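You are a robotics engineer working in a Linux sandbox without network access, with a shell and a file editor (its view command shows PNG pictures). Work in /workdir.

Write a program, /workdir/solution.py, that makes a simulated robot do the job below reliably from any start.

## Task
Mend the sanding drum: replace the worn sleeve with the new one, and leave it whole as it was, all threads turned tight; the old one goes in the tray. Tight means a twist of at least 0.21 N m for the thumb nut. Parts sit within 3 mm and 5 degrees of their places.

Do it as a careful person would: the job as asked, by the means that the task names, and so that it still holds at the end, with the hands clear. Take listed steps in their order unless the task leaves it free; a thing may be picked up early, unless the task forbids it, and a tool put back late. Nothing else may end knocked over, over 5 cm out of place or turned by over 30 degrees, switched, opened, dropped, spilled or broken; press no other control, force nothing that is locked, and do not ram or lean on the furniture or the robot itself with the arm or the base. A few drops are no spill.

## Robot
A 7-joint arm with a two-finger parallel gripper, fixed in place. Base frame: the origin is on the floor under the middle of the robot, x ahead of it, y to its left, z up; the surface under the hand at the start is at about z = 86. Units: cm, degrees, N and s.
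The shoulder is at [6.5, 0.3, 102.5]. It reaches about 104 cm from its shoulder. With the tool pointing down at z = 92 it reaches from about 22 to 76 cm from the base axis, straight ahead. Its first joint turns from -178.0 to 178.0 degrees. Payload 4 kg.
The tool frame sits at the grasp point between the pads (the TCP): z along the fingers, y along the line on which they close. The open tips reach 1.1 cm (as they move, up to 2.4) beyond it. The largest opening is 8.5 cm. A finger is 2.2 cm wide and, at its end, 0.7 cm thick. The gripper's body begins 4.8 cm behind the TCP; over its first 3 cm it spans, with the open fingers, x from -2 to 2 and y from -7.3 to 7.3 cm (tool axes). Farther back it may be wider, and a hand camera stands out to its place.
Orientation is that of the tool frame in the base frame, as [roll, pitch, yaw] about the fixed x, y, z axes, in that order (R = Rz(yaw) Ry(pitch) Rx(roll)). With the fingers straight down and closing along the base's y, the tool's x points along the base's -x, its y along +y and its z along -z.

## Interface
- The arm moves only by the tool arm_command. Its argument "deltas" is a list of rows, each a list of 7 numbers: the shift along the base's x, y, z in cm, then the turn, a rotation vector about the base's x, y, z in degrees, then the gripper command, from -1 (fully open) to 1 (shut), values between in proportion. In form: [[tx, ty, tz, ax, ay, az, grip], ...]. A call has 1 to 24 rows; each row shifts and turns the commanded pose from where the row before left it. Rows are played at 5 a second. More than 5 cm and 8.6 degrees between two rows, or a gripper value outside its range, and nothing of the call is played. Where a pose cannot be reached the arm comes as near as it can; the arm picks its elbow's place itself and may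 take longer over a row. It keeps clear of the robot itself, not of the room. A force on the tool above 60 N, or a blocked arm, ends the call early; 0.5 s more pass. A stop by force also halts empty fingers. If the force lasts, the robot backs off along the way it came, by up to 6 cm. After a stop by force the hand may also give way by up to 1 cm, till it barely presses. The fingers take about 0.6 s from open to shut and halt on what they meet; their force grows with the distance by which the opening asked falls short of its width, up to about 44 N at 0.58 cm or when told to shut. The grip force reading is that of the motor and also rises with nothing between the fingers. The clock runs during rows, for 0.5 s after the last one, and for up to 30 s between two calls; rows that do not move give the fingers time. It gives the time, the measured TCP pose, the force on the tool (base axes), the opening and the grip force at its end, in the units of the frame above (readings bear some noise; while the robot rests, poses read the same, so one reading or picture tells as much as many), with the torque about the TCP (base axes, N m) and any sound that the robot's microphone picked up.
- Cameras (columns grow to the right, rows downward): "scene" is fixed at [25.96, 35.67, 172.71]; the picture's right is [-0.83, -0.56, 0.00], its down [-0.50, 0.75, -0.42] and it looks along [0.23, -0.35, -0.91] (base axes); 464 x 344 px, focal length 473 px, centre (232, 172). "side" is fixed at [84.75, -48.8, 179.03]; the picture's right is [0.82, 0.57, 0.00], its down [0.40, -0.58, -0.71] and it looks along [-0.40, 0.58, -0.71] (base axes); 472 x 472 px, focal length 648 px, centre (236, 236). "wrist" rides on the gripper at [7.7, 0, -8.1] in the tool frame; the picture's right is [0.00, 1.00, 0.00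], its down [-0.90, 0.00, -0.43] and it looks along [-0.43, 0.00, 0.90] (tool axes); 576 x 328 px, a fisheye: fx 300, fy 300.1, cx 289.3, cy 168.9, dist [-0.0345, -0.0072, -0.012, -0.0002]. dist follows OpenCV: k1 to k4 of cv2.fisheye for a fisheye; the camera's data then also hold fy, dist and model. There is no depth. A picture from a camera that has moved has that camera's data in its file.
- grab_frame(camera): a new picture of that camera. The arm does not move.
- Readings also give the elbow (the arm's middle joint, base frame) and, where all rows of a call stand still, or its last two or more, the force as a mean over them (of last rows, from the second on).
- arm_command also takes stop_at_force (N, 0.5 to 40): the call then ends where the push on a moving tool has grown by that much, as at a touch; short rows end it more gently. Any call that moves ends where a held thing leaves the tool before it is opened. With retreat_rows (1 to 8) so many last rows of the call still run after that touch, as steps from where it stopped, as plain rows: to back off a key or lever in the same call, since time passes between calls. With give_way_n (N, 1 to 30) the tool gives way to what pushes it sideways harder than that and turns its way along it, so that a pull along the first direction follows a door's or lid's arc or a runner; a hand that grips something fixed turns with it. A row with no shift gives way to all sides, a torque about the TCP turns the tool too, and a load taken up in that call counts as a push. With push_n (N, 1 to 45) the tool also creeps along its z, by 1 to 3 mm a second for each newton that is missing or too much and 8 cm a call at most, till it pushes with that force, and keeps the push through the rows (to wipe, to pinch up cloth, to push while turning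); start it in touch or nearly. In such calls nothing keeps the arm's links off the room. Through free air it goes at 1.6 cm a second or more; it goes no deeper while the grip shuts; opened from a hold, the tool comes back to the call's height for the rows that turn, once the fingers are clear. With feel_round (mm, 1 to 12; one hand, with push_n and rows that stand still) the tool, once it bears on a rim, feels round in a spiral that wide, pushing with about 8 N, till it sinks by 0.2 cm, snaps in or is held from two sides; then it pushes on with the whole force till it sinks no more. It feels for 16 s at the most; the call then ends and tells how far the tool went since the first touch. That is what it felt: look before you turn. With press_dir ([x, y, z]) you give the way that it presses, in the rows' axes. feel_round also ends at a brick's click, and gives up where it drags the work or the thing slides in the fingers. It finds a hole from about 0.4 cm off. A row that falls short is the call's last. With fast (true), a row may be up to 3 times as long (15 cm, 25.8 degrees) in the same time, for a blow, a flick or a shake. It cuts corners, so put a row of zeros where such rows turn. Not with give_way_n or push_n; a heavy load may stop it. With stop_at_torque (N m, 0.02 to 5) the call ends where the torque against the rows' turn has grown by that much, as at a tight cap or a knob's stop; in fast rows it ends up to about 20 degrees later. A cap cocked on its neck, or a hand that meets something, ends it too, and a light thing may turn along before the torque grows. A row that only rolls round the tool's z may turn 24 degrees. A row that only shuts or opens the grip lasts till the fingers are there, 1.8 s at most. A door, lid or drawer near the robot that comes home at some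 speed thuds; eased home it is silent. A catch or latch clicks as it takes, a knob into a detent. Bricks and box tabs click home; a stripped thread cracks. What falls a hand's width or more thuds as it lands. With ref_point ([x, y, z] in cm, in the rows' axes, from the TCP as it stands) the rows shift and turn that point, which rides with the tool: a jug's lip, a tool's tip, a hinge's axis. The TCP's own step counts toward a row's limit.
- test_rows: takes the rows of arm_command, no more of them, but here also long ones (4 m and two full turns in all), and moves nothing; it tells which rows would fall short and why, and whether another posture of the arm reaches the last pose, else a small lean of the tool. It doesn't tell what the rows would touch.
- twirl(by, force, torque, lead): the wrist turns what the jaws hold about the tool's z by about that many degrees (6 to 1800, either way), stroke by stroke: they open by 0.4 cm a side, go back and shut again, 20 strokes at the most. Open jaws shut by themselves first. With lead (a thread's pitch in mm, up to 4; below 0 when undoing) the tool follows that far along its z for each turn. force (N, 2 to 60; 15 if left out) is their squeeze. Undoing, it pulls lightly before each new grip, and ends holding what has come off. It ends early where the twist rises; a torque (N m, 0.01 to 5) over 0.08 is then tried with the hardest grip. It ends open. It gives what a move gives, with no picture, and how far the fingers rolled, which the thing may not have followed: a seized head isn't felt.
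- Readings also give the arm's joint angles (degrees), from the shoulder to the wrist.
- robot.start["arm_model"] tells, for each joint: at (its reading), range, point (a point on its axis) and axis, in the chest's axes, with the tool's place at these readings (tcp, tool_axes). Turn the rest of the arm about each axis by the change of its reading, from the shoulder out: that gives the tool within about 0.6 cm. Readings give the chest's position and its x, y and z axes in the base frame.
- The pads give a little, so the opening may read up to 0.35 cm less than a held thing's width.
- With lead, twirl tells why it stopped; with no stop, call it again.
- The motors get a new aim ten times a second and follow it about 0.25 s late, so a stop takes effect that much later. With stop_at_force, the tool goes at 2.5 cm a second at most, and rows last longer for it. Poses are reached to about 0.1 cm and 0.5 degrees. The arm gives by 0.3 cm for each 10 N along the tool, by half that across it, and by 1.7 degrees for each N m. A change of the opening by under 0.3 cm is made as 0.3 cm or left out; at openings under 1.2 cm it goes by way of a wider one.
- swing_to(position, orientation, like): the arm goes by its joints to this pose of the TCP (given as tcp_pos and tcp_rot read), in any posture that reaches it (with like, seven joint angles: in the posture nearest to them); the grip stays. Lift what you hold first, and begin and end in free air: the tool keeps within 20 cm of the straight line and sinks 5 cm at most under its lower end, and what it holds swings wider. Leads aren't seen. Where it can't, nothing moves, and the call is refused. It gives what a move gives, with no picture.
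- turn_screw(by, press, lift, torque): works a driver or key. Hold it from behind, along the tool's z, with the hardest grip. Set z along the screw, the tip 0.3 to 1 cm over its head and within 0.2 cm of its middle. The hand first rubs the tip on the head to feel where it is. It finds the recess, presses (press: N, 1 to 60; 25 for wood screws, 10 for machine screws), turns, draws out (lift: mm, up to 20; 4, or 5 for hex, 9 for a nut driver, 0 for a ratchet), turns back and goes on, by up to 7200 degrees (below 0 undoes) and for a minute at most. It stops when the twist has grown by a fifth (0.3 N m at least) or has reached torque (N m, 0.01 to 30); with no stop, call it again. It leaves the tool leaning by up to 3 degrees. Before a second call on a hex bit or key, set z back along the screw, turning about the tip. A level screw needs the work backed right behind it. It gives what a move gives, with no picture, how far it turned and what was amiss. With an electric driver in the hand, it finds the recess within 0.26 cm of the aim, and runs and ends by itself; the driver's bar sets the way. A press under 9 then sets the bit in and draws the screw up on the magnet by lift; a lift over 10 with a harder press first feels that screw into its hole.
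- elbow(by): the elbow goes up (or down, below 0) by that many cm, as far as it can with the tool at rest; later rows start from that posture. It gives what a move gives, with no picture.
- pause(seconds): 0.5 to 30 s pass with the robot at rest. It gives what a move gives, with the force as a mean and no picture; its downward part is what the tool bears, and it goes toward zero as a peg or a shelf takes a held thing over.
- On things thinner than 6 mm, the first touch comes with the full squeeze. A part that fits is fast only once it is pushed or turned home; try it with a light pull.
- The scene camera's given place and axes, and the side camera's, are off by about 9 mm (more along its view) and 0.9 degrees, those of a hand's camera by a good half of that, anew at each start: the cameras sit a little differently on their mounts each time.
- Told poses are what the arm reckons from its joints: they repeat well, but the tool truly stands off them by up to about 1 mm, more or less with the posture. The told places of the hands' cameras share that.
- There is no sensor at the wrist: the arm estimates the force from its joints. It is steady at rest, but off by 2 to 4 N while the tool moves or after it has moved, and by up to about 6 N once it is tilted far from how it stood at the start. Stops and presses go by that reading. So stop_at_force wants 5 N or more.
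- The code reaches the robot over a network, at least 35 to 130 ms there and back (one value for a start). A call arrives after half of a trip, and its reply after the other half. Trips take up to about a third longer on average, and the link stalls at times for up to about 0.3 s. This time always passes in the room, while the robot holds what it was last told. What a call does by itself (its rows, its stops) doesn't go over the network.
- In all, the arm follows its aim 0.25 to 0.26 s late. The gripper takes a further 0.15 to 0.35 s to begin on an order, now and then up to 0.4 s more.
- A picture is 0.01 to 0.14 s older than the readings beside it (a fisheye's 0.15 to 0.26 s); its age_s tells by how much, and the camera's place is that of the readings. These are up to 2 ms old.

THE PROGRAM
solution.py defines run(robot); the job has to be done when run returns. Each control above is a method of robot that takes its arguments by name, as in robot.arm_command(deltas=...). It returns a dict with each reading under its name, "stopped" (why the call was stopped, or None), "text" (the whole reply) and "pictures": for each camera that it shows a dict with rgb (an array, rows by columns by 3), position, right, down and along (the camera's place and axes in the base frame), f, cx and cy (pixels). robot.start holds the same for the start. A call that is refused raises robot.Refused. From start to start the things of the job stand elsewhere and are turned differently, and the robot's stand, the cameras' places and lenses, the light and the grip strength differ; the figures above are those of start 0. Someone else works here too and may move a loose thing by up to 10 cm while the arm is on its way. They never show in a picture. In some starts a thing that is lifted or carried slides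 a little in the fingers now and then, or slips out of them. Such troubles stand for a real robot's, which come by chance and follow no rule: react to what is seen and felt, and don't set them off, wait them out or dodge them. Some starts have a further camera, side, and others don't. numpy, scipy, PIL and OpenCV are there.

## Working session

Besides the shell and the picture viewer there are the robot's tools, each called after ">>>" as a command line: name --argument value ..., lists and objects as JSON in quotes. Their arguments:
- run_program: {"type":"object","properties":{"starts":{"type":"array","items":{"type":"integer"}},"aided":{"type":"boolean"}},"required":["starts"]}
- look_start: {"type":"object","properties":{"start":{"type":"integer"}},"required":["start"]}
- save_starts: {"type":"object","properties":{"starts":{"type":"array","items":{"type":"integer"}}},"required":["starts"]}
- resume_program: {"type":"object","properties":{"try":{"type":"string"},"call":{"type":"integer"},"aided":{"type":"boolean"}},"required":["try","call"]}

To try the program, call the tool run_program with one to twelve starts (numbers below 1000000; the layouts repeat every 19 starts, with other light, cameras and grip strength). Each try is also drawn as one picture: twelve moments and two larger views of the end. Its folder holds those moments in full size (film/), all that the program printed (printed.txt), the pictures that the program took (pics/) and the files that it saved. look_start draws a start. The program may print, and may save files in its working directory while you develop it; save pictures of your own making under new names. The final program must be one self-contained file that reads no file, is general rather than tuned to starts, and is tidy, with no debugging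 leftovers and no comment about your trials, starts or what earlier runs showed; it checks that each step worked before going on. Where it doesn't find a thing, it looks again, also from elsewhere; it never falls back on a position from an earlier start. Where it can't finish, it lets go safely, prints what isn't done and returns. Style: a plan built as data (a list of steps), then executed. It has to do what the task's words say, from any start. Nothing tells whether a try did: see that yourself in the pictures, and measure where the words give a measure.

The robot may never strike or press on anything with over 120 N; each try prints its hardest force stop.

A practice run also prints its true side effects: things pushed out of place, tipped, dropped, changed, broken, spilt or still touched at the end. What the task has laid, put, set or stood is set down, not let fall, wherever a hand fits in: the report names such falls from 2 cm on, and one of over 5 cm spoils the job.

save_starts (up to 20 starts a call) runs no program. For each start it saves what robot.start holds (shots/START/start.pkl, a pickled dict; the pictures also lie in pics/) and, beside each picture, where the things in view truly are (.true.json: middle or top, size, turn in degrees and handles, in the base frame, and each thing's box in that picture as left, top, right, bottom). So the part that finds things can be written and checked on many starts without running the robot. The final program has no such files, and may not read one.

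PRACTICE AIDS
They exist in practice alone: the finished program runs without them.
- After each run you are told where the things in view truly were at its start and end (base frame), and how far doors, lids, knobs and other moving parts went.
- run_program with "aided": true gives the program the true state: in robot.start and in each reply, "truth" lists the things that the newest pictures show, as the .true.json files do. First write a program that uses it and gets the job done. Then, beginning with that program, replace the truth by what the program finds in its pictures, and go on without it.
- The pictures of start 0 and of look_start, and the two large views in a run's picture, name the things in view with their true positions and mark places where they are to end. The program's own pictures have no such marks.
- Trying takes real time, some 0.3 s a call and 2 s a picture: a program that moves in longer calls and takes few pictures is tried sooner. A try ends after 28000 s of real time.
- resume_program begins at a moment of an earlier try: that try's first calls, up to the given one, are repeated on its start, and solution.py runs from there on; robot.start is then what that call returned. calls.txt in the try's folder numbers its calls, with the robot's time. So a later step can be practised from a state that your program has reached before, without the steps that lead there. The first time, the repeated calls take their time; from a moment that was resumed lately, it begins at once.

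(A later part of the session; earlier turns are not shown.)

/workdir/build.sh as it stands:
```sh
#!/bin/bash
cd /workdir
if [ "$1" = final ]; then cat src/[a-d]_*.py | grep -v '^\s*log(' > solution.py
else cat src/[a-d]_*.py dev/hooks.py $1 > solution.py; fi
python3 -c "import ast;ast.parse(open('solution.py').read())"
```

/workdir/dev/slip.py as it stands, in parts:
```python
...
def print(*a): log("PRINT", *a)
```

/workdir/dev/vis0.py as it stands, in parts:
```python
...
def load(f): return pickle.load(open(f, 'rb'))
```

>>> run_program --starts '[112,113,114,115,116,117,118,119,120,121,122,123]' --aided false

```text
start 112: the program ran to its end; ended at 790 s after 361 calls; force stops 0; side effects: none; picture: runs/032_start112/film.png
truly, at the start (base frame, cm): new sleeve middle [58.2, 19.8, 88.5], turned 176.0 degrees; pressure plate middle [52.4, 8.0, 95.6], turned -90.0 degrees; blue collar middle [52.4, 8.0, 96.8], turned -90.0 degrees; thumb nut middle [52.4, 8.0, 98.3], turned -90.0 degrees; worn sleeve middle [52.4, 8.0, 92.5], turned -90.0 degrees; drum scrap top [49.2, 31.2, 86.4], turned -84.0 degrees; vice jaw middle [38.4, -15.0, 93.0], slid to 0.0 (shut 0.0, open 8.0); vice screw bar middle [30.9, -15.0, 90.6], turned to 0.0 degrees (shut 0.0, open 200.0); open wax tin middle [70.0, 0.0, 87.1], turned -90.0 degrees
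truly, at the end (base frame, cm): new sleeve middle [52.5, 8.0, 92.5], turned -168.0 degrees; pressure plate middle [52.4, 8.1, 95.6], turned 179.0 degrees; blue collar middle [52.5, 8.0, 96.8], turned -91.0 degrees; thumb nut middle [52.4, 8.0, 98.3], turned 16.0 degrees; worn sleeve middle [49.3, 31.1, 88.9], turned -80.0 degrees; drum scrap top [49.2, 31.2, 86.4], turned -85.0 degrees; vice jaw middle [38.4, -15.0, 93.0], slid to 0.0 (shut 0.0, open 8.0); open wax tin middle [70.0, 0.0, 87.1], turned -90.0 degrees; pencil middle [65.5, 23.0, 86.4], turned -85.0 degrees; tray middle [49.2, 31.2, 87.2], turned -85.0 degrees; vice screw bar middle [30.9, -15.0, 90.6], turned to 0.0 degrees (shut 0.0, open 200.0); sander switch middle [84.5, 5.0, 91.5], turned to -10.0 degrees (shut -10.0, open 10.0); sanding disc middle [87.6, 19.0, 99.0], turned to 0.0 degrees (shut 0.0, open 360.0)
truly, parts that move: vice jaw slides from 0 (shut) to 80 (open) mm: 0 at the start, 0 to 0 on the way, 0 at the end; vice screw bar turns from 0 (shut) to 200 (open) degrees: 0 at the start, 0 to 0 on the way, 0 at the end; sanding disc turns from 0 (shut) to 360 (open) degrees: 0 at the start, 0 to 0 on the way, 0 at the end; sander switch turns from -10 (shut) to 10 (open) degrees: -10 at the start, -10 to -10 on the way, -10 at the end
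take off the thumb nut: the arm did not arrive (stopped in row 24: the held thing left the tool; the commanded pose is now the measured one)
The drum is mended.

start 113: the program ran to its end; ended at 736 s after 343 calls; force stops 0; side effects: none; picture: runs/032_start113/film.png
truly, at the start (base frame, cm): new sleeve middle [66.5, 22.4, 88.5], turned -17.0 degrees; pressure plate middle [62.4, 8.0, 95.6], turned -90.0 degrees; blue collar middle [62.4, 8.0, 96.8], turned -90.0 degrees; thumb nut middle [62.4, 8.0, 98.3], turned -90.0 degrees; worn sleeve middle [62.4, 8.0, 92.5], turned -90.0 degrees; drum scrap top [55.3, 17.6, 86.4], turned -81.0 degrees; vice jaw middle [48.4, -15.0, 93.0], slid to 0.0 (shut 0.0, open 8.0); vice screw bar middle [40.9, -15.0, 90.6], turned to 0.0 degrees (shut 0.0, open 200.0); tray middle [55.3, 17.6, 87.2], turned -81.0 degrees
truly, at the end (base frame, cm): new sleeve middle [62.3, 8.0, 92.5], turned -104.0 degrees; pressure plate middle [62.4, 8.0, 95.6], turned 15.0 degrees; blue collar middle [62.3, 8.0, 96.8], turned -91.0 degrees; thumb nut middle [62.4, 8.0, 98.3], turned 138.0 degrees; worn sleeve middle [55.3, 17.7, 88.9], turned -64.0 degrees; drum scrap top [55.3, 17.6, 86.4], turned -81.0 degrees; tray middle [55.3, 17.6, 87.2], turned -81.0 degrees; vice jaw middle [48.4, -15.0, 93.0], slid to 0.0 (shut 0.0, open 8.0); open wax tin middle [80.0, 0.0, 87.1], turned -90.0 degrees; pencil middle [75.5, 23.0, 86.4], turned -85.0 degrees; vice screw bar middle [40.9, -15.0, 90.6], turned to 0.0 degrees (shut 0.0, open 200.0); sander switch middle [94.5, 5.0, 91.5], turned to -10.0 degrees (shut -10.0, open 10.0); sanding disc middle [97.5, 19.0, 99.0], turned to 0.0 degrees (shut 0.0, open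 360.0)
truly, parts that move: vice jaw slides from 0 (shut) to 80 (open) mm: 0 at the start, 0 to 0 on the way, 0 at the end; vice screw bar turns from 0 (shut) to 200 (open) degrees: 0 at the start, 0 to 0 on the way, 0 at the end; sander switch turns from -10 (shut) to 10 (open) degrees: -10 at the start, -10 to -10 on the way, -10 at the end; sanding disc turns from 0 (shut) to 360 (open) degrees: 0 at the start, 0 to 0 on the way, 0 at the end
The drum is mended.

start 114: the program ran to its end; ended at 749 s after 355 calls; force stops 0; side effects: none; picture: runs/032_start114/film.png
truly, at the start (base frame, cm): new sleeve middle [58.3, 21.5, 88.5], turned -117.0 degrees; pressure plate middle [52.4, 8.0, 95.6], turned -90.0 degrees; blue collar middle [52.4, 8.0, 96.8], turned -90.0 degrees; thumb nut middle [52.4, 8.0, 98.3], turned -90.0 degrees; worn sleeve middle [52.4, 8.0, 92.5], turned -90.0 degrees; drum scrap top [45.7, 23.3, 86.4], turned -92.0 degrees; vice jaw middle [38.4, -15.0, 93.0], slid to 0.0 (shut 0.0, open 8.0); vice screw bar middle [30.9, -15.0, 90.6], turned to 0.0 degrees (shut 0.0, open 200.0)
truly, at the end (base frame, cm): new sleeve middle [52.4, 8.0, 92.5], turned -69.0 degrees; pressure plate middle [52.4, 8.0, 95.6], turned 33.0 degrees; blue collar middle [52.4, 8.0, 96.8], turned -91.0 degrees; thumb nut middle [52.4, 8.0, 98.3], turned -157.0 degrees; worn sleeve middle [45.6, 23.4, 88.9], turned -70.0 degrees; drum scrap top [45.7, 23.3, 86.4], turned -92.0 degrees; tray middle [45.7, 23.3, 87.2], turned -92.0 degrees; vice jaw middle [38.4, -15.0, 93.0], slid to 0.0 (shut 0.0, open 8.0); open wax tin middle [70.0, 0.0, 87.1], turned -90.0 degrees; pencil middle [65.5, 23.0, 86.4], turned -85.0 degrees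; vice screw bar middle [30.9, -15.0, 90.6], turned to 0.0 degrees (shut 0.0, open 200.0); sander switch middle [84.5, 5.0, 91.5], turned to -10.0 degrees (shut -10.0, open 10.0); sanding disc middle [87.6, 19.0, 99.0], turned to 0.0 degrees (shut 0.0, open 360.0)
truly, parts that move: vice jaw slides from 0 (shut) to 80 (open) mm: 0 at the start, 0 to 0 on the way, 0 at the end; vice screw bar turns from 0 (shut) to 200 (open) degrees: 0 at the start, 0 to 0 on the way, 0 at the end; sanding disc turns from 0 (shut) to 360 (open) degrees: 0 at the start, 0 to 0 on the way, 0 at the end; sander switch turns from -10 (shut) to 10 (open) degrees: -10 at the start, -10 to -10 on the way, -10 at the end
put back the pressure plate: the pressure plate is no longer where it was
The drum is mended.

start 115: the program ran to its end; ended at 694 s after 325 calls; force stops 0; side effects: none; picture: runs/032_start115/film.png
truly, at the start (base frame, cm): new sleeve middle [57.6, 21.3, 88.5], turned -60.0 degrees; pressure plate middle [52.4, 13.0, 95.6], turned -90.0 degrees; blue collar middle [52.4, 13.0, 96.8], turned -90.0 degrees; thumb nut middle [52.4, 13.0, 98.3], turned -90.0 degrees; worn sleeve middle [52.4, 13.0, 92.5], turned -90.0 degrees; drum scrap top [44.8, 22.4, 86.4], turned -89.0 degrees; vice jaw middle [38.4, -10.0, 93.0], slid to 0.0 (shut 0.0, open 8.0); vice screw bar middle [30.9, -10.0, 90.6], turned to 0.0 degrees (shut 0.0, open 200.0); tray middle [44.8, 22.4, 87.2], turned -89.0 degrees
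truly, at the end (base frame, cm): new sleeve middle [52.4, 12.9, 92.5], turned -52.0 degrees; pressure plate middle [52.4, 13.0, 95.6], turned -97.0 degrees; blue collar middle [52.4, 13.0, 96.8], turned -94.0 degrees; thumb nut middle [52.4, 13.0, 98.3], turned -8.0 degrees; worn sleeve middle [44.8, 22.3, 88.9], turned -75.0 degrees; drum scrap top [44.8, 22.4, 86.4], turned -89.0 degrees; tray middle [44.8, 22.4, 87.2], turned -89.0 degrees; vice jaw middle [38.4, -10.0, 93.0], slid to 0.0 (shut 0.0, open 8.0); open wax tin middle [70.0, 5.0, 87.1], turned -90.0 degrees; pencil middle [65.5, 28.0, 86.4], turned -85.0 degrees; vice screw bar middle [30.9, -10.0, 90.6], turned to 0.0 degrees (shut 0.0, open 200.0); sander switch middle [84.5, 10.0, 91.5], turned to -10.0 degrees (shut -10.0, open 10.0); sanding disc middle [87.6, 24.0, 99.0], turned to 0.0 degrees (shut 0.0, open 360.0)
truly, parts that move: vice jaw slides from 0 (shut) to 80 (open) mm: 0 at the start, 0 to 0 on the way, 0 at the end; vice screw bar turns from 0 (shut) to 200 (open) degrees: 0 at the start, 0 to 0 on the way, 0 at the end; sander switch turns from -10 (shut) to 10 (open) degrees: -10 at the start, -10 to -10 on the way, -10 at the end; sanding disc turns from 0 (shut) to 360 (open) degrees: 0 at the start, 0 to 0 on the way, 0 at the end
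The drum is mended.

start 116: the program ran to its end; ended at 768 s after 355 calls; force stops 0; side effects: none; picture: runs/032_start116/film.png
truly, at the start (base frame, cm): new sleeve middle [54.1, 12.4, 88.5], turned 177.0 degrees; pressure plate middle [62.4, 3.0, 95.6], turned -90.0 degrees; blue collar middle [62.4, 3.0, 96.8], turned -90.0 degrees; thumb nut middle [62.4, 3.0, 98.3], turned -90.0 degrees; worn sleeve middle [62.4, 3.0, 92.5], turned -90.0 degrees; drum scrap top [65.7, 17.9, 86.4], turned -67.0 degrees; vice screw bar middle [40.9, -20.0, 90.6], turned to 0.0 degrees (shut 0.0, open 200.0); vice jaw middle [48.4, -20.0, 93.0], slid to 0.0 (shut 0.0, open 8.0); tray middle [65.7, 17.9, 87.2], turned -67.0 degrees
truly, at the end (base frame, cm): new sleeve middle [62.4, 2.9, 92.5], turned -165.0 degrees; pressure plate middle [62.4, 3.0, 95.6], turned -109.0 degrees; blue collar middle [62.5, 3.0, 96.8], turned -107.0 degrees; thumb nut middle [62.4, 3.0, 98.3], turned -141.0 degrees; worn sleeve middle [65.9, 17.6, 88.9], turned -77.0 degrees; drum scrap top [65.7, 17.9, 86.4], turned -67.0 degrees; tray middle [65.7, 17.9, 87.2], turned -67.0 degrees; vice jaw middle [48.4, -20.0, 93.0], slid to 0.0 (shut 0.0, open 8.0); open wax tin middle [80.0, -5.0, 87.1], turned -90.0 degrees; pencil middle [75.5, 18.0, 86.4], turned -85.0 degrees; vice screw bar middle [40.9, -20.0, 90.6], turned to 0.0 degrees (shut 0.0, open 200.0); sander switch middle [94.5, 0.0, 91.5], turned to -10.0 degrees (shut -10.0, open 10.0); sanding disc middle [97.6, 14.0, 99.0], turned to 0.0 degrees (shut 0.0, open 360.0)
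truly, parts that move: vice screw bar turns from 0 (shut) to 200 (open) degrees: 0 at the start, 0 to 0 on the way, 0 at the end; vice jaw slides from 0 (shut) to 80 (open) mm: 0 at the start, 0 to 0 on the way, 0 at the end; sander switch turns from -10 (shut) to 10 (open) degrees: -10 at the start, -10 to -10 on the way, -10 at the end; sanding disc turns from 0 (shut) to 360 (open) degrees: 0 at the start, 0 to 0 on the way, 0 at the end
The drum is mended.

start 117: the program ran to its end; ended at 826 s after 376 calls; force stops 0; side effects: none; picture: runs/032_start117/film.png
truly, at the start (base frame, cm): new sleeve middle [38.6, 9.2, 88.5], turned -175.0 degrees; pressure plate middle [47.4, 13.0, 95.6], turned -90.0 degrees; blue collar middle [47.4, 13.0, 96.8], turned -90.0 degrees; thumb nut middle [47.4, 13.0, 98.3], turned -90.0 degrees; worn sleeve middle [47.4, 13.0, 92.5], turned -90.0 degrees; drum scrap top [48.2, 27.9, 86.4], turned 72.0 degrees; vice jaw middle [33.4, -10.0, 93.0], slid to 0.0 (shut 0.0, open 8.0); vice screw bar middle [25.9, -10.0, 90.6], turned to 0.0 degrees (shut 0.0, open 200.0); tray middle [48.2, 27.9, 87.2], turned 72.0 degrees; open wax tin middle [65.0, 5.0, 87.1], turned -90.0 degrees
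truly, at the end (base frame, cm): new sleeve middle [47.4, 13.0, 92.5], turned -138.0 degrees; pressure plate middle [47.3, 13.0, 95.6], turned 175.0 degrees; blue collar middle [47.4, 13.0, 96.8], turned -95.0 degrees; thumb nut middle [47.4, 13.0, 98.3], turned -83.0 degrees; worn sleeve middle [48.4, 27.8, 88.9], turned -73.0 degrees; drum scrap top [48.2, 27.9, 86.4], turned 72.0 degrees; tray middle [48.2, 27.9, 87.2], turned 72.0 degrees; vice jaw middle [33.4, -10.0, 93.0], slid to 0.0 (shut 0.0, open 8.0); open wax tin middle [65.0, 5.0, 87.1], turned -90.0 degrees; pencil middle [60.5, 28.0, 86.4], turned -85.0 degrees; vice screw bar middle [25.9, -10.0, 90.6], turned to 0.0 degrees (shut 0.0, open 200.0); sander switch middle [79.5, 10.0, 91.5], turned to -10.0 degrees (shut -10.0, open 10.0); sanding disc middle [82.6, 24.0, 99.0], turned to 0.0 degrees (shut 0.0, open 360.0)
truly, parts that move: vice jaw slides from 0 (shut) to 80 (open) mm: 0 at the start, 0 to 0 on the way, 0 at the end; vice screw bar turns from 0 (shut) to 200 (open) degrees: 0 at the start, 0 to 0 on the way, 0 at the end; sander switch turns from -10 (shut) to 10 (open) degrees: -10 at the start, -10 to -10 on the way, -10 at the end; sanding disc turns from 0 (shut) to 360 (open) degrees: 0 at the start, 0 to 0 on the way, 0 at the end
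put back the pressure plate: the arm did not arrive (stopped in row 5: the held thing left the tool; the commanded pose is now the measured one)
put back the pressure plate: the pressure plate is no longer where it was
The drum is mended.

start 118: the program ran to its end; ended at 1211 s after 515 calls; force stops 0; side effects: none; picture: runs/032_start118/film.png
truly, at the start (base frame, cm): new sleeve middle [43.5, -3.3, 88.5], turned 16.0 degrees; pressure plate middle [52.4, -2.0, 95.6], turned -90.0 degrees; blue collar middle [52.4, -2.0, 96.8], turned -90.0 degrees; thumb nut middle [52.4, -2.0, 98.3], turned -90.0 degrees; worn sleeve middle [52.4, -2.0, 92.5], turned -90.0 degrees; drum scrap top [54.8, 11.5, 86.4], turned -116.0 degrees; vice jaw middle [38.4, -25.0, 93.0], slid to 0.0 (shut 0.0, open 8.0); vice screw bar middle [30.9, -25.0, 90.6], turned to 0.0 degrees (shut 0.0, open 200.0)
truly, at the end (base frame, cm): new sleeve middle [52.4, -2.0, 92.5], turned 48.0 degrees; pressure plate middle [52.4, -2.0, 95.6], turned -135.0 degrees; blue collar middle [52.3, -2.0, 96.8], turned -90.0 degrees; thumb nut middle [52.4, -2.0, 98.3], turned 6.0 degrees; worn sleeve middle [54.9, 11.4, 88.9], turned -90.0 degrees; drum scrap top [54.8, 11.5, 86.4], turned -116.0 degrees; tray middle [54.8, 11.5, 87.2], turned -116.0 degrees; vice jaw middle [38.4, -25.0, 93.0], slid to 0.0 (shut 0.0, open 8.0); open wax tin middle [70.0, -10.0, 87.1], turned -90.0 degrees; pencil middle [65.5, 13.0, 86.4], turned -85.0 degrees; vice screw bar middle [30.9, -25.0, 90.6], turned to 0.0 degrees (shut 0.0, open 200.0); sander switch middle [84.5, -5.0, 91.5], turned to -10.0 degrees (shut -10.0, open 10.0); sanding disc middle [87.6, 9.0, 99.0],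 turned to 0.0 degrees (shut 0.0, open 360.0)
truly, parts that move: vice jaw slides from 0 (shut) to 80 (open) mm: 0 at the start, 0 to 0 on the way, 0 at the end; vice screw bar turns from 0 (shut) to 200 (open) degrees: 0 at the start, 0 to 0 on the way, 0 at the end; sanding disc turns from 0 (shut) to 360 (open) degrees: 0 at the start, 0 to 0 on the way, 0 at the end; sander switch turns from -10 (shut) to 10 (open) degrees: -10 at the start, -10 to -10 on the way, -10 at the end
put back the blue collar: the blue collar is no longer where it was
put back the blue collar: the blue collar is not to be seen within reach
put back the blue collar: the blue collar is not to be seen within reach
put back the blue collar: the blue collar is not to be seen within reach
put back the blue collar: there is no room for the hand at the blue collar
The drum is mended.

start 119: the program ran to its end; ended at 795 s after 350 calls; force stops 0; side effects: none; picture: runs/032_start119/film.png
truly, at the start (base frame, cm): new sleeve middle [72.7, 21.0, 88.5], turned 167.0 degrees; pressure plate middle [67.4, 3.0, 95.6], turned -90.0 degrees; blue collar middle [67.4, 3.0, 96.8], turned -90.0 degrees; thumb nut middle [67.4, 3.0, 98.3], turned -90.0 degrees; worn sleeve middle [67.4, 3.0, 92.5], turned -90.0 degrees; drum scrap top [60.4, 14.9, 86.4], turned -97.0 degrees; vice screw bar middle [45.9, -20.0, 90.6], turned to 0.0 degrees (shut 0.0, open 200.0); vice jaw middle [53.4, -20.0, 93.0], slid to 0.0 (shut 0.0, open 8.0); tray middle [60.4, 14.9, 87.2], turned -97.0 degrees
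truly, at the end (base frame, cm): new sleeve middle [67.4, 3.0, 92.5], turned -163.0 degrees; pressure plate middle [67.5, 3.0, 95.6], turned -109.0 degrees; blue collar middle [67.4, 3.1, 96.8], turned 16.0 degrees; thumb nut middle [67.4, 3.0, 98.3], turned -121.0 degrees; worn sleeve middle [60.5, 15.0, 88.9], turned -107.0 degrees; drum scrap top [60.4, 14.9, 86.4], turned -97.0 degrees; tray middle [60.4, 14.9, 87.2], turned -97.0 degrees; vice jaw middle [53.4, -20.0, 93.0], slid to 0.0 (shut 0.0, open 8.0); open wax tin middle [85.0, -5.0, 87.1], turned -90.0 degrees; pencil middle [80.5, 18.0, 86.4], turned -85.0 degrees; vice screw bar middle [45.9, -20.0, 90.6], turned to 0.0 degrees (shut 0.0, open 200.0); sander switch middle [99.5, 0.0, 91.5], turned to -10.0 degrees (shut -10.0, open 10.0); sanding disc middle [102.6, 14.0, 99.0], turned to 0.0 degrees (shut 0.0, open 360.0)
truly, parts that move: vice screw bar turns from 0 (shut) to 200 (open) degrees: 0 at the start, 0 to 0 on the way, 0 at the end; vice jaw slides from 0 (shut) to 80 (open) mm: 0 at the start, 0 to 0 on the way, 0 at the end; sanding disc turns from 0 (shut) to 360 (open) degrees: 0 at the start, 0 to 0 on the way, 0 at the end; sander switch turns from -10 (shut) to 10 (open) degrees: -10 at the start, -10 to -10 on the way, -10 at the end
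The drum is mended.

start 120: the program ran to its end; ended at 784 s after 367 calls; force stops 0; side effects: none; picture: runs/032_start120/film.png
truly, at the start (base frame, cm): new sleeve middle [71.8, 17.2, 88.5], turned 67.0 degrees; pressure plate middle [67.4, -2.0, 95.6], turned -90.0 degrees; blue collar middle [67.4, -2.0, 96.8], turned -90.0 degrees; thumb nut middle [67.4, -2.0, 98.3], turned -90.0 degrees; worn sleeve middle [67.4, -2.0, 92.5], turned -90.0 degrees; drum scrap top [59.2, 12.5, 86.4], turned -90.0 degrees; vice screw bar middle [45.9, -25.0, 90.6], turned to 0.0 degrees (shut 0.0, open 200.0); vice jaw middle [53.4, -25.0, 93.0], slid to 0.0 (shut 0.0, open 8.0)
truly, at the end (base frame, cm): new sleeve middle [67.4, -2.0, 92.5], turned 50.0 degrees; pressure plate middle [67.4, -2.0, 95.6], turned -106.0 degrees; blue collar middle [67.4, -2.0, 96.8], turned -147.0 degrees; thumb nut middle [67.4, -2.0, 98.3], turned -109.0 degrees; worn sleeve middle [59.3, 12.2, 88.9], turned -105.0 degrees; drum scrap top [59.2, 12.5, 86.4], turned -90.0 degrees; tray middle [59.2, 12.5, 87.2], turned -90.0 degrees; vice jaw middle [53.4, -25.0, 93.0], slid to 0.0 (shut 0.0, open 8.0); open wax tin middle [85.0, -10.0, 87.1], turned -90.0 degrees; pencil middle [80.5, 13.0, 86.4], turned -85.0 degrees; vice screw bar middle [45.9, -25.0, 90.6], turned to 0.0 degrees (shut 0.0, open 200.0); sander switch middle [99.5, -5.0, 91.5], turned to -10.0 degrees (shut -10.0, open 10.0); sanding disc middle [102.5, 9.0, 99.0], turned to 0.0 degrees (shut 0.0, open 360.0)
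truly, parts that move: vice screw bar turns from 0 (shut) to 200 (open) degrees: 0 at the start, 0 to 0 on the way, 0 at the end; vice jaw slides from 0 (shut) to 80 (open) mm: 0 at the start, 0 to 0 on the way, 0 at the end; sanding disc turns from 0 (shut) to 360 (open) degrees: 0 at the start, 0 to 0 on the way, 0 at the end; sander switch turns from -10 (shut) to 10 (open) degrees: -10 at the start, -10 to -10 on the way, -10 at the end
put back the blue collar: the blue collar is no longer where it was
The drum is mended.

start 121: the program ran to its end; ended at 735 s after 339 calls; force stops 0; side effects: none; picture: runs/032_start121/film.png
truly, at the start (base frame, cm): new sleeve middle [62.7, 20.8, 88.5], turned 180.0 degrees; pressure plate middle [57.4, 8.0, 95.6], turned -90.0 degrees; blue collar middle [57.4, 8.0, 96.8], turned -90.0 degrees; thumb nut middle [57.4, 8.0, 98.3], turned -90.0 degrees; worn sleeve middle [57.4, 8.0, 92.5], turned -90.0 degrees; drum scrap top [50.9, 22.8, 86.4], turned -75.0 degrees; tray middle [50.9, 22.8, 87.2], turned -75.0 degrees; vice jaw middle [43.4, -15.0, 93.0], slid to 0.0 (shut 0.0, open 8.0); vice screw bar middle [35.9, -15.0, 90.6], turned to 0.0 degrees (shut 0.0, open 200.0); pencil middle [70.5, 23.0, 86.4], turned -85.0 degrees
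truly, at the end (base frame, cm): new sleeve middle [57.4, 8.0, 92.5], turned -162.0 degrees; pressure plate middle [57.4, 8.0, 95.6], turned -105.0 degrees; blue collar middle [57.4, 8.0, 96.8], turned -91.0 degrees; thumb nut middle [57.4, 8.0, 98.3], turned 126.0 degrees; worn sleeve middle [50.9, 22.7, 88.9], turned -88.0 degrees; drum scrap top [50.9, 22.8, 86.4], turned -75.0 degrees; tray middle [50.9, 22.8, 87.2], turned -75.0 degrees; vice jaw middle [43.4, -15.0, 93.0], slid to 0.0 (shut 0.0, open 8.0); open wax tin middle [75.0, 0.0, 87.1], turned -90.0 degrees; pencil middle [70.5, 23.0, 86.4], turned -85.0 degrees; vice screw bar middle [35.9, -15.0, 90.6], turned to 0.0 degrees (shut 0.0, open 200.0); sander switch middle [89.5, 5.0, 91.5], turned to -10.0 degrees (shut -10.0, open 10.0); sanding disc middle [92.5, 19.0, 99.0], turned to 0.0 degrees (shut 0.0, open 360.0)
truly, parts that move: vice jaw slides from 0 (shut) to 80 (open) mm: 0 at the start, 0 to 0 on the way, 0 at the end; vice screw bar turns from 0 (shut) to 200 (open) degrees: 0 at the start, 0 to 0 on the way, 0 at the end; sanding disc turns from 0 (shut) to 360 (open) degrees: 0 at the start, 0 to 0 on the way, 0 at the end; sander switch turns from -10 (shut) to 10 (open) degrees: -10 at the start, -10 to -10 on the way, -10 at the end
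The drum is mended.

start 122: the program ran to its end; ended at 836 s after 375 calls; force stops 0; side effects: none; picture: runs/032_start122/film.png
truly, at the start (base frame, cm): new sleeve middle [72.9, 23.9, 88.5], turned 24.0 degrees; pressure plate middle [67.4, 13.0, 95.6], turned -90.0 degrees; blue collar middle [67.4, 13.0, 96.8], turned -90.0 degrees; thumb nut middle [67.4, 13.0, 98.3], turned -90.0 degrees; worn sleeve middle [67.4, 13.0, 92.5], turned -90.0 degrees; drum scrap top [61.6, 28.7, 86.4], turned -79.0 degrees
truly, at the end (base frame, cm): new sleeve middle [67.4, 13.0, 92.5], turned -14.0 degrees; pressure plate middle [67.4, 13.0, 95.6], turned -64.0 degrees; blue collar middle [67.3, 13.0, 96.8], turned -91.0 degrees; thumb nut middle [67.4, 13.0, 98.3], turned -143.0 degrees; worn sleeve middle [61.5, 28.5, 88.9], turned -75.0 degrees; drum scrap top [61.6, 28.7, 86.4], turned -79.0 degrees; tray middle [61.6, 28.7, 87.2], turned -79.0 degrees; vice jaw middle [53.4, -10.0, 93.0], slid to 0.0 (shut 0.0, open 8.0); open wax tin middle [85.0, 5.0, 87.1], turned -90.0 degrees; pencil middle [80.5, 28.0, 86.4], turned -85.0 degrees; vice screw bar middle [45.9, -10.0, 90.6], turned to 0.0 degrees (shut 0.0, open 200.0); sander switch middle [99.5, 10.0, 91.5], turned to -10.0 degrees (shut -10.0, open 10.0); sanding disc middle [102.6, 24.0, 99.0], turned to 0.0 degrees (shut 0.0, open 360.0)
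truly, parts that move: vice jaw slides from 0 (shut) to 80 (open) mm: 0 at the start, 0 to 0 on the way, 0 at the end; vice screw bar turns from 0 (shut) to 200 (open) degrees: 0 at the start, 0 to 0 on the way, 0 at the end; sander switch turns from -10 (shut) to 10 (open) degrees: -10 at the start, -10 to -10 on the way, -10 at the end; sanding disc turns from 0 (shut) to 360 (open) degrees: 0 at the start, 0 to 0 on the way, 0 at the end
take off the thumb nut: the arm did not arrive (stopped in row 14: the held thing left the tool; the commanded pose is now the measured one)
take off the pressure plate: the arm did not arrive (stopped in row 4: the held thing left the tool; the commanded pose is now the measured one)
The drum is mended.

start 123: the program ran to its end; ended at 739 s after 357 calls; force stops 0; side effects: none; picture: runs/032_start123/film.png
truly, at the start (base frame, cm): new sleeve middle [58.9, 13.2, 88.5], turned 64.0 degrees; pressure plate middle [52.4, 3.0, 95.6], turned -90.0 degrees; blue collar middle [52.4, 3.0, 96.8], turned -90.0 degrees; thumb nut middle [52.4, 3.0, 98.3], turned -90.0 degrees; worn sleeve middle [52.4, 3.0, 92.5], turned -90.0 degrees; drum scrap top [47.4, 12.7, 86.4], turned -95.0 degrees; vice jaw middle [38.4, -20.0, 93.0], slid to 0.0 (shut 0.0, open 8.0); vice screw bar middle [30.9, -20.0, 90.6], turned to 0.0 degrees (shut 0.0, open 200.0); tray middle [47.4, 12.7, 87.2], turned -95.0 degrees; open wax tin middle [70.0, -5.0, 87.1], turned -90.0 degrees
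truly, at the end (base frame, cm): new sleeve middle [52.4, 3.0, 92.5], turned -6.0 degrees; pressure plate middle [52.3, 3.0, 95.6], turned -90.0 degrees; blue collar middle [52.4, 3.0, 96.8], turned -136.0 degrees; thumb nut middle [52.4, 3.0, 98.3], turned -1.0 degrees; worn sleeve middle [47.5, 12.4, 88.9], turned -77.0 degrees; drum scrap top [47.4, 12.7, 86.4], turned -95.0 degrees; tray middle [47.4, 12.7, 87.2], turned -95.0 degrees; vice jaw middle [38.4, -20.0, 93.0], slid to 0.0 (shut 0.0, open 8.0); open wax tin middle [70.0, -5.0, 87.1], turned -90.0 degrees; pencil middle [65.5, 18.0, 86.4], turned -85.0 degrees; vice screw bar middle [30.9, -20.0, 90.6], turned to 0.0 degrees (shut 0.0, open 200.0); sander switch middle [84.5, 0.0, 91.5], turned to -10.0 degrees (shut -10.0, open 10.0); sanding disc middle [87.6, 14.0, 99.0], turned to 0.0 degrees (shut 0.0, open 360.0)
truly, parts that move: vice jaw slides from 0 (shut) to 80 (open) mm: 0 at the start, 0 to 0 on the way, 0 at the end; vice screw bar turns from 0 (shut) to 200 (open) degrees: 0 at the start, 0 to 0 on the way, 0 at the end; sanding disc turns from 0 (shut) to 360 (open) degrees: 0 at the start, 0 to 0 on the way, 0 at the end; sander switch turns from -10 (shut) to 10 (open) degrees: -10 at the start, -10 to -10 on the way, -10 at the end
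put back the blue collar: the arm did not arrive (stopped in row 5: the held thing left the tool; the commanded pose is now the measured one)
The drum is mended.
```

```bash
cd /workdir; cat dev/lib.py; cat dev/show.py; ls runs/032_start118/pics | grep wrist.png | tr '\n' ' ' | cut -c1-1500; grep grab runs/032_start118/calls.txt | awk '{printf "%s@%s ", $1, $2}'
```

```text
import sys,pickle,glob,time,json,re,os
exec(open('/workdir/src/a_parts.py').read()+open('/workdir/src/b_vision.py').read()+open('/workdir/src/c_arm.py').read()+open('/workdir/src/d_job.py').read())
np.set_printoptions(suppress=True,precision=2,linewidth=160)
import functools
def rundir(run):
    d=f'/workdir/runs/{run}'
    return d if os.path.isdir(d) else glob.glob(d+'*')[0]
@functools.lru_cache(None)
def readings(run):
    out={}; last=None
    for l in open(rundir(run)+'/log.txt'):
        m=re.match(r'  #(\d+) .* t [\d.]+ (\[.*?\]) (\[.*?\]) F .* gap (\S+) (\S+)',l)
        if m: last=(np.array(eval(m[2])),Rotation.from_euler('xyz',eval(m[3]),degrees=True),float(m[4]),float(m[5]))
        m=re.match(r'  #(\d+) pic',l)
        if m: out[int(m[1])]=last
    return out
@functools.lru_cache(None)
def picmap(run):
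    d=rundir(run)
    g=[int(l.split()[0]) for l in open(d+'/calls.txt') if 'grab_frame' in l]
    f=sorted(glob.glob(d+'/pics/*_wrist.png'),key=lambda p:int(os.path.basename(p).split('_')[0]))[1:]
    return dict(zip(g[len(g)-len(f):],f))
def mount_of(run):
    d=rundir(run)
    for l in open(d+'/log.txt'):
        if l.startswith('mount'):
            a,b=re.findall(r'\[.*?\]',l); return np.array(eval(a)),np.array(eval(b))
    return np.zeros(6),None
def P(run,n,mount=None):
    f=picmap(run)[n]; c=json.load(open(f[:-3]+'json')); c['rgb']=cv2.imread(f)[:,:,::-1].copy()
    place,turn,gap,_=readings(run)[n]; shape=hand_shape(gap)
    fingers=[place+turn.apply(shape[(shape[:,2]>-6)&(side*shape[:,1]>0)]) for side in (-1,1)]
    return View(c,mount_of(run)[0] if mount is None else mount,fingers)
def L(f,m=np.zeros(6)):
    d=pickle.load(open(f,'rb')); v=View(d['cam'],m); v.truth={t['name']:t for t in d['truth']}; return v
def draw(v,items=(),sc=2,box=None,label=''):
    im=cv2.resize(v.picture['rgb'][:,:,::-1],None,fx=sc,fy=sc,interpolation=cv2.INTER_CUBIC)
    for part,pose in items:
        for p in v.project(outline(part,pose,v.eye)[0]):
            cv2.circle(im,(int((p[0]+.5)*sc),int((p[1]+.5)*sc)),1,(0,255,0),-1)
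    if box: im=im[int(box[2]*sc):int(box[3]*sc),int(box[0]*sc):int(box[1]*sc)].copy()
    cv2.putText(im,str(label),(4,14),0,0.5,(0,255,255),1)
    return im
def sheet(ims,cols):
    ims=list(ims)
    while len(ims)%cols: ims.append(ims[0]*0)
    cv2.imwrite('/workdir/dev/t.png',np.vstack([np.hstack(ims[i:i+cols]) for i in range(0,len(ims),cols)]))
def truths(run):
    d=rundir(run); out={}
    for l in open(d+'/log.txt'):
        m=re.match(r'  #(\d+) pic (.*)',l)
        if m: out[int(m[1])]={k:(np.array(eval(c)),int(t)) for k,c,t in re.findall(r'(\w+) (\[.*?\]) (\d+)',m[2])}
    return out
KEY={'thu':NUT,'blu':COLLAR,'pre':PLATE,'wor':WORN,'new':NEW}
def log(*a): print(*a)
class _R: pass
def rebuild(run,upto):
    """Job with relief, tray and poses as at that call (poses from truth)."""
    r=_R(); r.start=pickle.load(open(glob.glob('/workdir/shots/1/start.pkl')[0],'rb'))
    job=Job(r); job.arm.mount,job.axis=mount_of(run); job.relief=Relief(job.axis); T=truths(run)
    for n in picmap(run):
        if n<=upto:
            v=P(run,n)
            if n<24 or abs(v.axes[2,2])>0.995 and v.eye[2]>112:
                job.relief.add(v)
                if n>18 and job.tray is None: job.tray=spot_tray(v,v.eye[:2],26)
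            for k,(c,t) in T.get(n,{}).items(): job.poses[KEY[k]]=upright(c,c[2]-KEY[k].height/2)
    return job
def hmap(job,h,c,reach=22,sc=5,marks=()):
    g=job.relief.grid; i,j=np.round((np.array(c[:2])-g[0,0,:2])/0.5).astype(int); n=int(reach*2)
    im=cv2.applyColorMap(np.clip((h-BENCH)*15,0,255).astype(np.uint8),cv2.COLORMAP_TURBO)
    im[(h<=BENCH)&job.relief.bare]=(90,90,90)
    for m in marks:
        a,b=np.round((np.array(m[:2])-g[0,0,:2])/0.5).astype(int); im[a,b]=255
    return cv2.resize(im[i-n:i+n,j-n:j+n][::-1,::-1],None,fx=sc,fy=sc,interpolation=cv2.INTER_NEAREST)

@functools.lru_cache(None)
def truths3(run):
    out={}
    for l in open(rundir(run)+'/log.txt'):
        m=re.match(r'  #(\d+) pic (.*)',l)
        if m: out[int(m[1])]={k:(np.array(eval(c)),int(t),float(y or 0)) for k,c,t,y in re.findall(r'(\w+) (\[.*?\]) (\d+)(?: y(-?\d+))?',m[2])}
    return out
from lib import *
run=sys.argv[1]; cols=int(sys.argv[2]); sc=float(sys.argv[3])
sheet([draw(P(run,int(n),np.zeros(6)),sc=sc,label=n) for n in sys.argv[4:]],cols)
000_wrist.png 004_wrist.png 007_wrist.png 009_wrist.png 012_wrist.png 015_wrist.png 017_wrist.png 020_wrist.png 022_wrist.png 025_wrist.png 027_wrist.png 030_wrist.png 034_wrist.png 036_wrist.png 039_wrist.png 041_wrist.png 044_wrist.png 047_wrist.png 104_wrist.png 105_wrist.png 111_wrist.png 123_wrist.png 127_wrist.png 130_wrist.png 139_wrist.png 141_wrist.png 147_wrist.png 156_wrist.png 159_wrist.png 162_wrist.png 168_wrist.png 170_wrist.png 177_wrist.png 185_wrist.png 190_wrist.png 193_wrist.png 203_wrist.png 206_wrist.png 211_wrist.png 220_wrist.png 224_wrist.png 227_wrist.png 229_wrist.png 231_wrist.png 235_wrist.png 239_wrist.png 242_wrist.png 249_wrist.png 253_wrist.png 256_wrist.png 258_wrist.png 261_wrist.png 264_wrist.png 268_wrist.png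 275_wrist.png 279_wrist.png 284_wrist.png 289_wrist.png 292_wrist.png 294_wrist.png 296_wrist.png 298_wrist.png 300_wrist.png 303_wrist.png 305_wrist.png 307_wrist.png 309_wrist.png 311_wrist.png 313_wrist.png 316_wrist.png 318_wrist.png 321_wrist.png 324_wrist.png 327_wrist.png 329_wrist.png 332_wrist.png 334_wrist.png 336_wrist.png 338_wrist.png 340_wrist.png 344_wrist.png 347_wrist.png 349_wrist.png 351_wrist.png 353_wrist.png 356_wrist.png 358_wrist.png 360_wrist.png 362_wrist.png 364_wrist.png 368_wrist.png 371_wrist.png 373_wrist.png 375_wrist.png 378_wrist.png 380_wrist.png 383_wrist.png 385_wrist.png 387_wrist.png 389_wrist.png 391_wrist.png 393_wrist.png 395_wrist.png 397_wrist.png 400_wrist.png 402_wrist.png 404_wrist.png 40
3@9.0 5@14.6 7@18.0 9@21.7 11@27.7 13@31.1 15@37.5 17@40.9 19@47.2 21@50.5 23@56.1 26@62.5 28@65.2 30@68.4 32@71.2 34@75.0 37@79.0 80@197.0 81@197.2 86@209.2 96@232.5 99@238.7 102@242.7 110@254.4 112@257.1 117@269.0 125@282.2 128@287.1 131@291.0 136@299.0 138@302.3 144@318.8 152@332.3 156@342.4 159@346.4 168@362.4 171@368.9 175@377.8 183@392.4 187@402.2 190@407.9 192@409.7 194@411.2 197@416.3 201@421.6 204@424.9 210@437.4 214@449.9 217@455.8 219@457.8 221@459.4 224@467.4 228@472.7 234@483.7 238@493.7 243@507.5 247@518.1 250@524.0 252@527.1 254@530.5 256@534.0 258@536.9 260@540.6 262@544.0 264@549.1 266@554.2 268@561.0 270@565.8 272@573.4 274@579.6 277@588.6 280@598.1 282@604.2 284@608.0 287@614.7 289@619.6 291@626.5 293@630.1 295@634.0 298@646.5 301@651.3 303@657.3 305@665.6 307@673.1 309@681.9 311@692.0 313@696.9 315@707.9 317@715.9 320@726.6 323@737.9 325@746.1 327@749.9 330@756.8 332@761.5 334@768.2 336@771.7 338@775.4 340@781.9 342@787.4 344@793.8 346@799.9 348@805.1 350@813.6 352@818.5 354@828.5 356@835.9 359@846.0 362@857.1 364@865.9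 366@869.7 369@876.4 371@881.2 373@887.0 375@894.0 377@897.7 379@904.1 381@910.0 383@917.1 385@924.1 394@946.4 402@961.2 404@964.0 407@973.7 410@979.3 412@981.1 414@982.6 417@988.5 421@993.6 427@1003.3 431@1013.1 434@1018.8 436@1020.6 438@1022.3 441@1030.3 444@1033.9 452@1054.6 496@1181.6 513@1208.0 515@1210.9 
```

View /workdir/runs/032_start118/film.png

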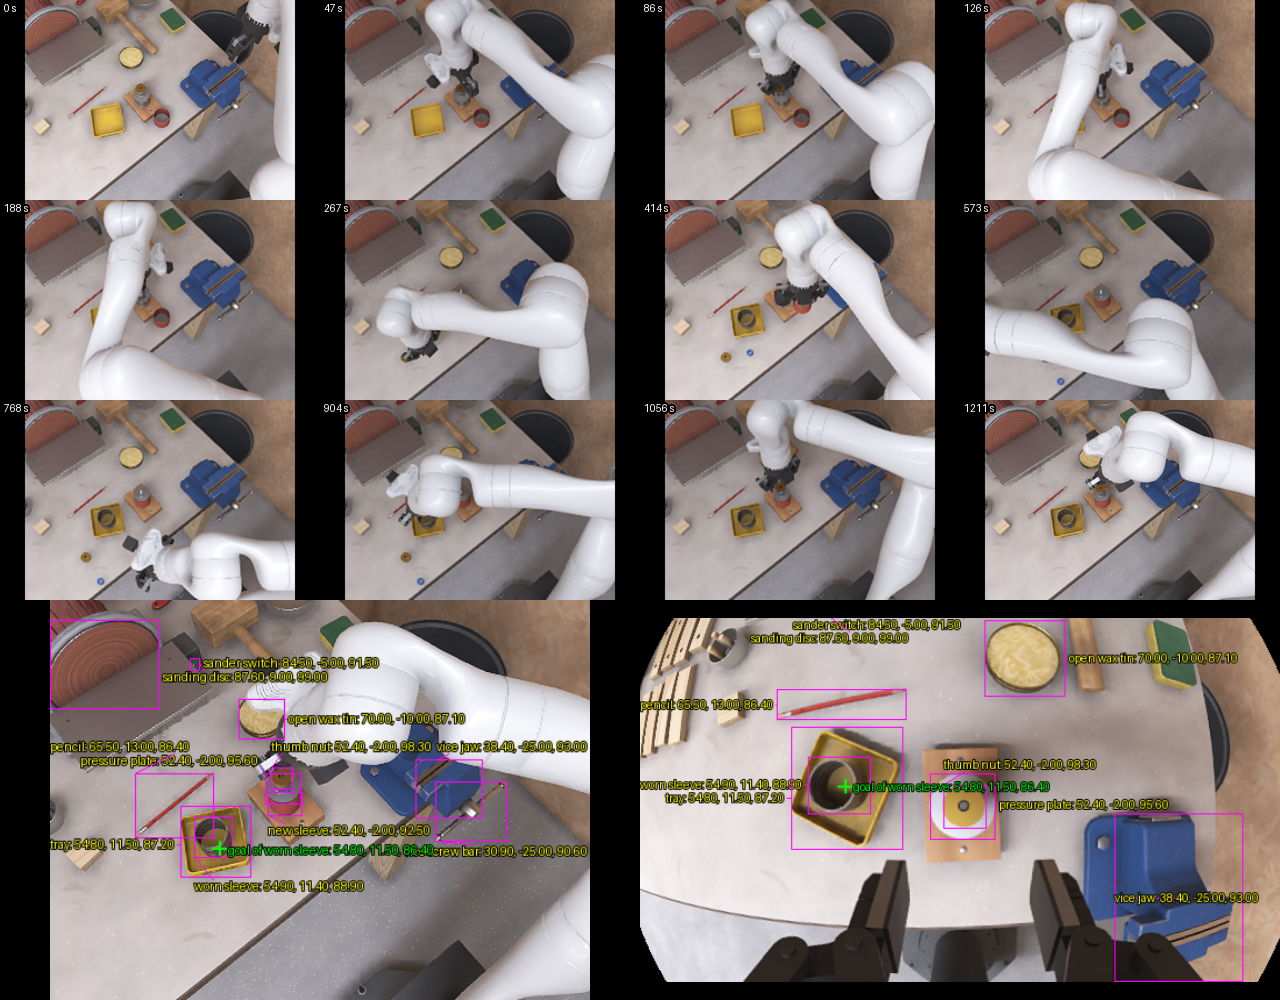

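```bash
cd /workdir; ./build.sh; python3 - <<'EOF'
import json,glob,os
d='/workdir/runs/032_start118'
g=[int(l.split()[0]) for l in open(d+'/calls.txt') if 'grab_frame' in l]
f=sorted(glob.glob(d+'/pics/*_wrist.png'),key=lambda p:int(os.path.basename(p).split('_')[0]))[1:]
for n,p in zip(g,f):
    if 228<=n<=300 or 375<=n<=410:
        c=json.load(open(p[:-3]+'json')); print(n,os.path.basename(p),[round(x,1) for x in c['position']],[round(x,2) for x in c['along']])
EOF
```

```text
228 268_wrist.png [60.2, -2.4, 110.0] [-0.43, 0.02, -0.9]
234 275_wrist.png [60.0, -2.5, 113.4] [-0.43, 0.02, -0.9]
238 279_wrist.png [53.0, 18.2, 102.8] [-0.43, -0.07, -0.9]
243 284_wrist.png [52.4, 20.1, 96.8] [-0.39, -0.18, -0.9]
247 289_wrist.png [53.0, 16.2, 102.9] [-0.43, 0.04, -0.9]
250 292_wrist.png [45.3, 17.0, 118.2] [-0.01, -0.01, -1.0]
252 294_wrist.png [35.2, 12.7, 118.2] [-0.01, -0.01, -1.0]
254 296_wrist.png [41.0, 27.1, 118.2] [-0.01, -0.0, -1.0]
256 298_wrist.png [49.7, 7.0, 118.2] [-0.01, 0.0, -1.0]
258 300_wrist.png [56.1, 13.5, 118.2] [-0.01, -0.0, -1.0]
260 303_wrist.png [46.4, 10.8, 118.2] [-0.01, -0.01, -1.0]
262 305_wrist.png [65.8, 16.1, 118.2] [-0.01, -0.0, -1.0]
264 307_wrist.png [48.0, 35.4, 118.2] [-0.01, -0.0, -1.0]
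266 309_wrist.png [60.0, -9.5, 118.2] [-0.01, 0.0, -1.0]
268 311_wrist.png [35.5, 29.9, 118.2] [-0.01, -0.01, -1.0]
270 313_wrist.png [45.3, -14.4, 118.2] [-0.01, 0.0, -1.0]
272 316_wrist.png [59.8, 37.9, 118.1] [-0.01, -0.01, -1.0]
274 318_wrist.png [70.8, -11.6, 118.2] [-0.01, 0.0, -1.0]
277 321_wrist.png [24.6, 51.7, 118.2] [-0.01, -0.01, -1.0]
280 324_wrist.png [44.6, -38.9, 118.2] [-0.01, 0.01, -1.0]
282 327_wrist.png [59.8, -2.4, 113.5] [-0.43, 0.01, -0.9]
284 329_wrist.png [54.4, 5.3, 113.5] [-0.13, -0.41, -0.9]
287 332_wrist.png [53.8, -9.6, 113.5] [-0.09, 0.42, -0.9]
289 334_wrist.png [45.1, 17.2, 118.2] [-0.01, -0.01, -1.0]
291 336_wrist.png [35.0, 12.8, 118.1] [-0.01, -0.01, -1.0]
293 338_wrist.png [40.7, 27.3, 118.2] [-0.01, -0.01, -1.0]
295 340_wrist.png [49.4, 7.0, 118.2] [-0.01, 0.0, -1.0]
298 344_wrist.png [48.2, 24.4, 104.0] [-0.43, -0.03, -0.9]
375 426_wrist.png [40.5, 27.3, 118.1] [-0.01, -0.0, -1.0]
377 428_wrist.png [49.3, 7.1, 118.1] [-0.01, 0.0, -1.0]
379 431_wrist.png [55.7, 13.5, 118.1] [-0.01, 0.0, -1.0]
381 433_wrist.png [46.1, 10.9, 118.1] [-0.01, 0.0, -1.0]
383 435_wrist.png [65.5, 16.2, 118.1] [-0.01, 0.0, -1.0]
385 437_wrist.png [47.6, 35.6, 118.1] [-0.01, -0.01, -1.0]
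394 446_wrist.png [39.5, 25.3, 107.2] [-0.11, 0.02, -0.99]
402 455_wrist.png [39.8, 24.6, 118.0] [-0.01, -0.0, -1.0]
404 457_wrist.png [30.8, 18.2, 118.0] [-0.01, -0.0, -1.0]
407 460_wrist.png [47.9, 25.5, 102.8] [-0.43, -0.04, -0.9]
410 463_wrist.png [48.0, 25.5, 96.7] [-0.43, -0.04, -0.9]
```

>>> run_program --starts '[118]' --aided true

```text
start 118: the program ran to its end; ended at 713 s after 351 calls; force stops 0; side effects: none; picture: runs/033_start118/film.png
truly, at the start (base frame, cm): new sleeve middle [43.5, -3.3, 88.5], turned 16.0 degrees; pressure plate middle [52.4, -2.0, 95.6], turned -90.0 degrees; blue collar middle [52.4, -2.0, 96.8], turned -90.0 degrees; thumb nut middle [52.4, -2.0, 98.3], turned -90.0 degrees; worn sleeve middle [52.4, -2.0, 92.5], turned -90.0 degrees; drum scrap top [54.8, 11.5, 86.4], turned -116.0 degrees; vice jaw middle [38.4, -25.0, 93.0], slid to 0.0 (shut 0.0, open 8.0); vice screw bar middle [30.9, -25.0, 90.6], turned to 0.0 degrees (shut 0.0, open 200.0)
truly, at the end (base frame, cm): new sleeve middle [52.4, -1.9, 92.5], turned 48.0 degrees; pressure plate middle [52.4, -2.0, 95.6], turned -90.0 degrees; blue collar middle [52.5, -2.0, 96.8], turned -89.0 degrees; thumb nut middle [52.4, -2.0, 98.3], turned 10.0 degrees; worn sleeve middle [54.8, 11.6, 88.9], turned -59.0 degrees; drum scrap top [54.8, 11.5, 86.4], turned -116.0 degrees; tray middle [54.8, 11.5, 87.2], turned -116.0 degrees; vice jaw middle [38.4, -25.0, 93.0], slid to 0.0 (shut 0.0, open 8.0); open wax tin middle [70.0, -10.0, 87.1], turned -90.0 degrees; pencil middle [65.5, 13.0, 86.4], turned -85.0 degrees; vice screw bar middle [30.9, -25.0, 90.6], turned to 0.0 degrees (shut 0.0, open 200.0); sander switch middle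 [84.5, -5.0, 91.5], turned to -10.0 degrees (shut -10.0, open 10.0); sanding disc middle [87.6, 9.0, 99.0], turned to 0.0 degrees (shut 0.0, open 360.0)
truly, parts that move: vice jaw slides from 0 (shut) to 80 (open) mm: 0 at the start, 0 to 0 on the way, 0 at the end; vice screw bar turns from 0 (shut) to 200 (open) degrees: 0 at the start, 0 to 0 on the way, 0 at the end; sanding disc turns from 0 (shut) to 360 (open) degrees: 0 at the start, 0 to 0 on the way, 0 at the end; sander switch turns from -10 (shut) to 10 (open) degrees: -10 at the start, -10 to -10 on the way, -10 at the end
The drum is mended.
```

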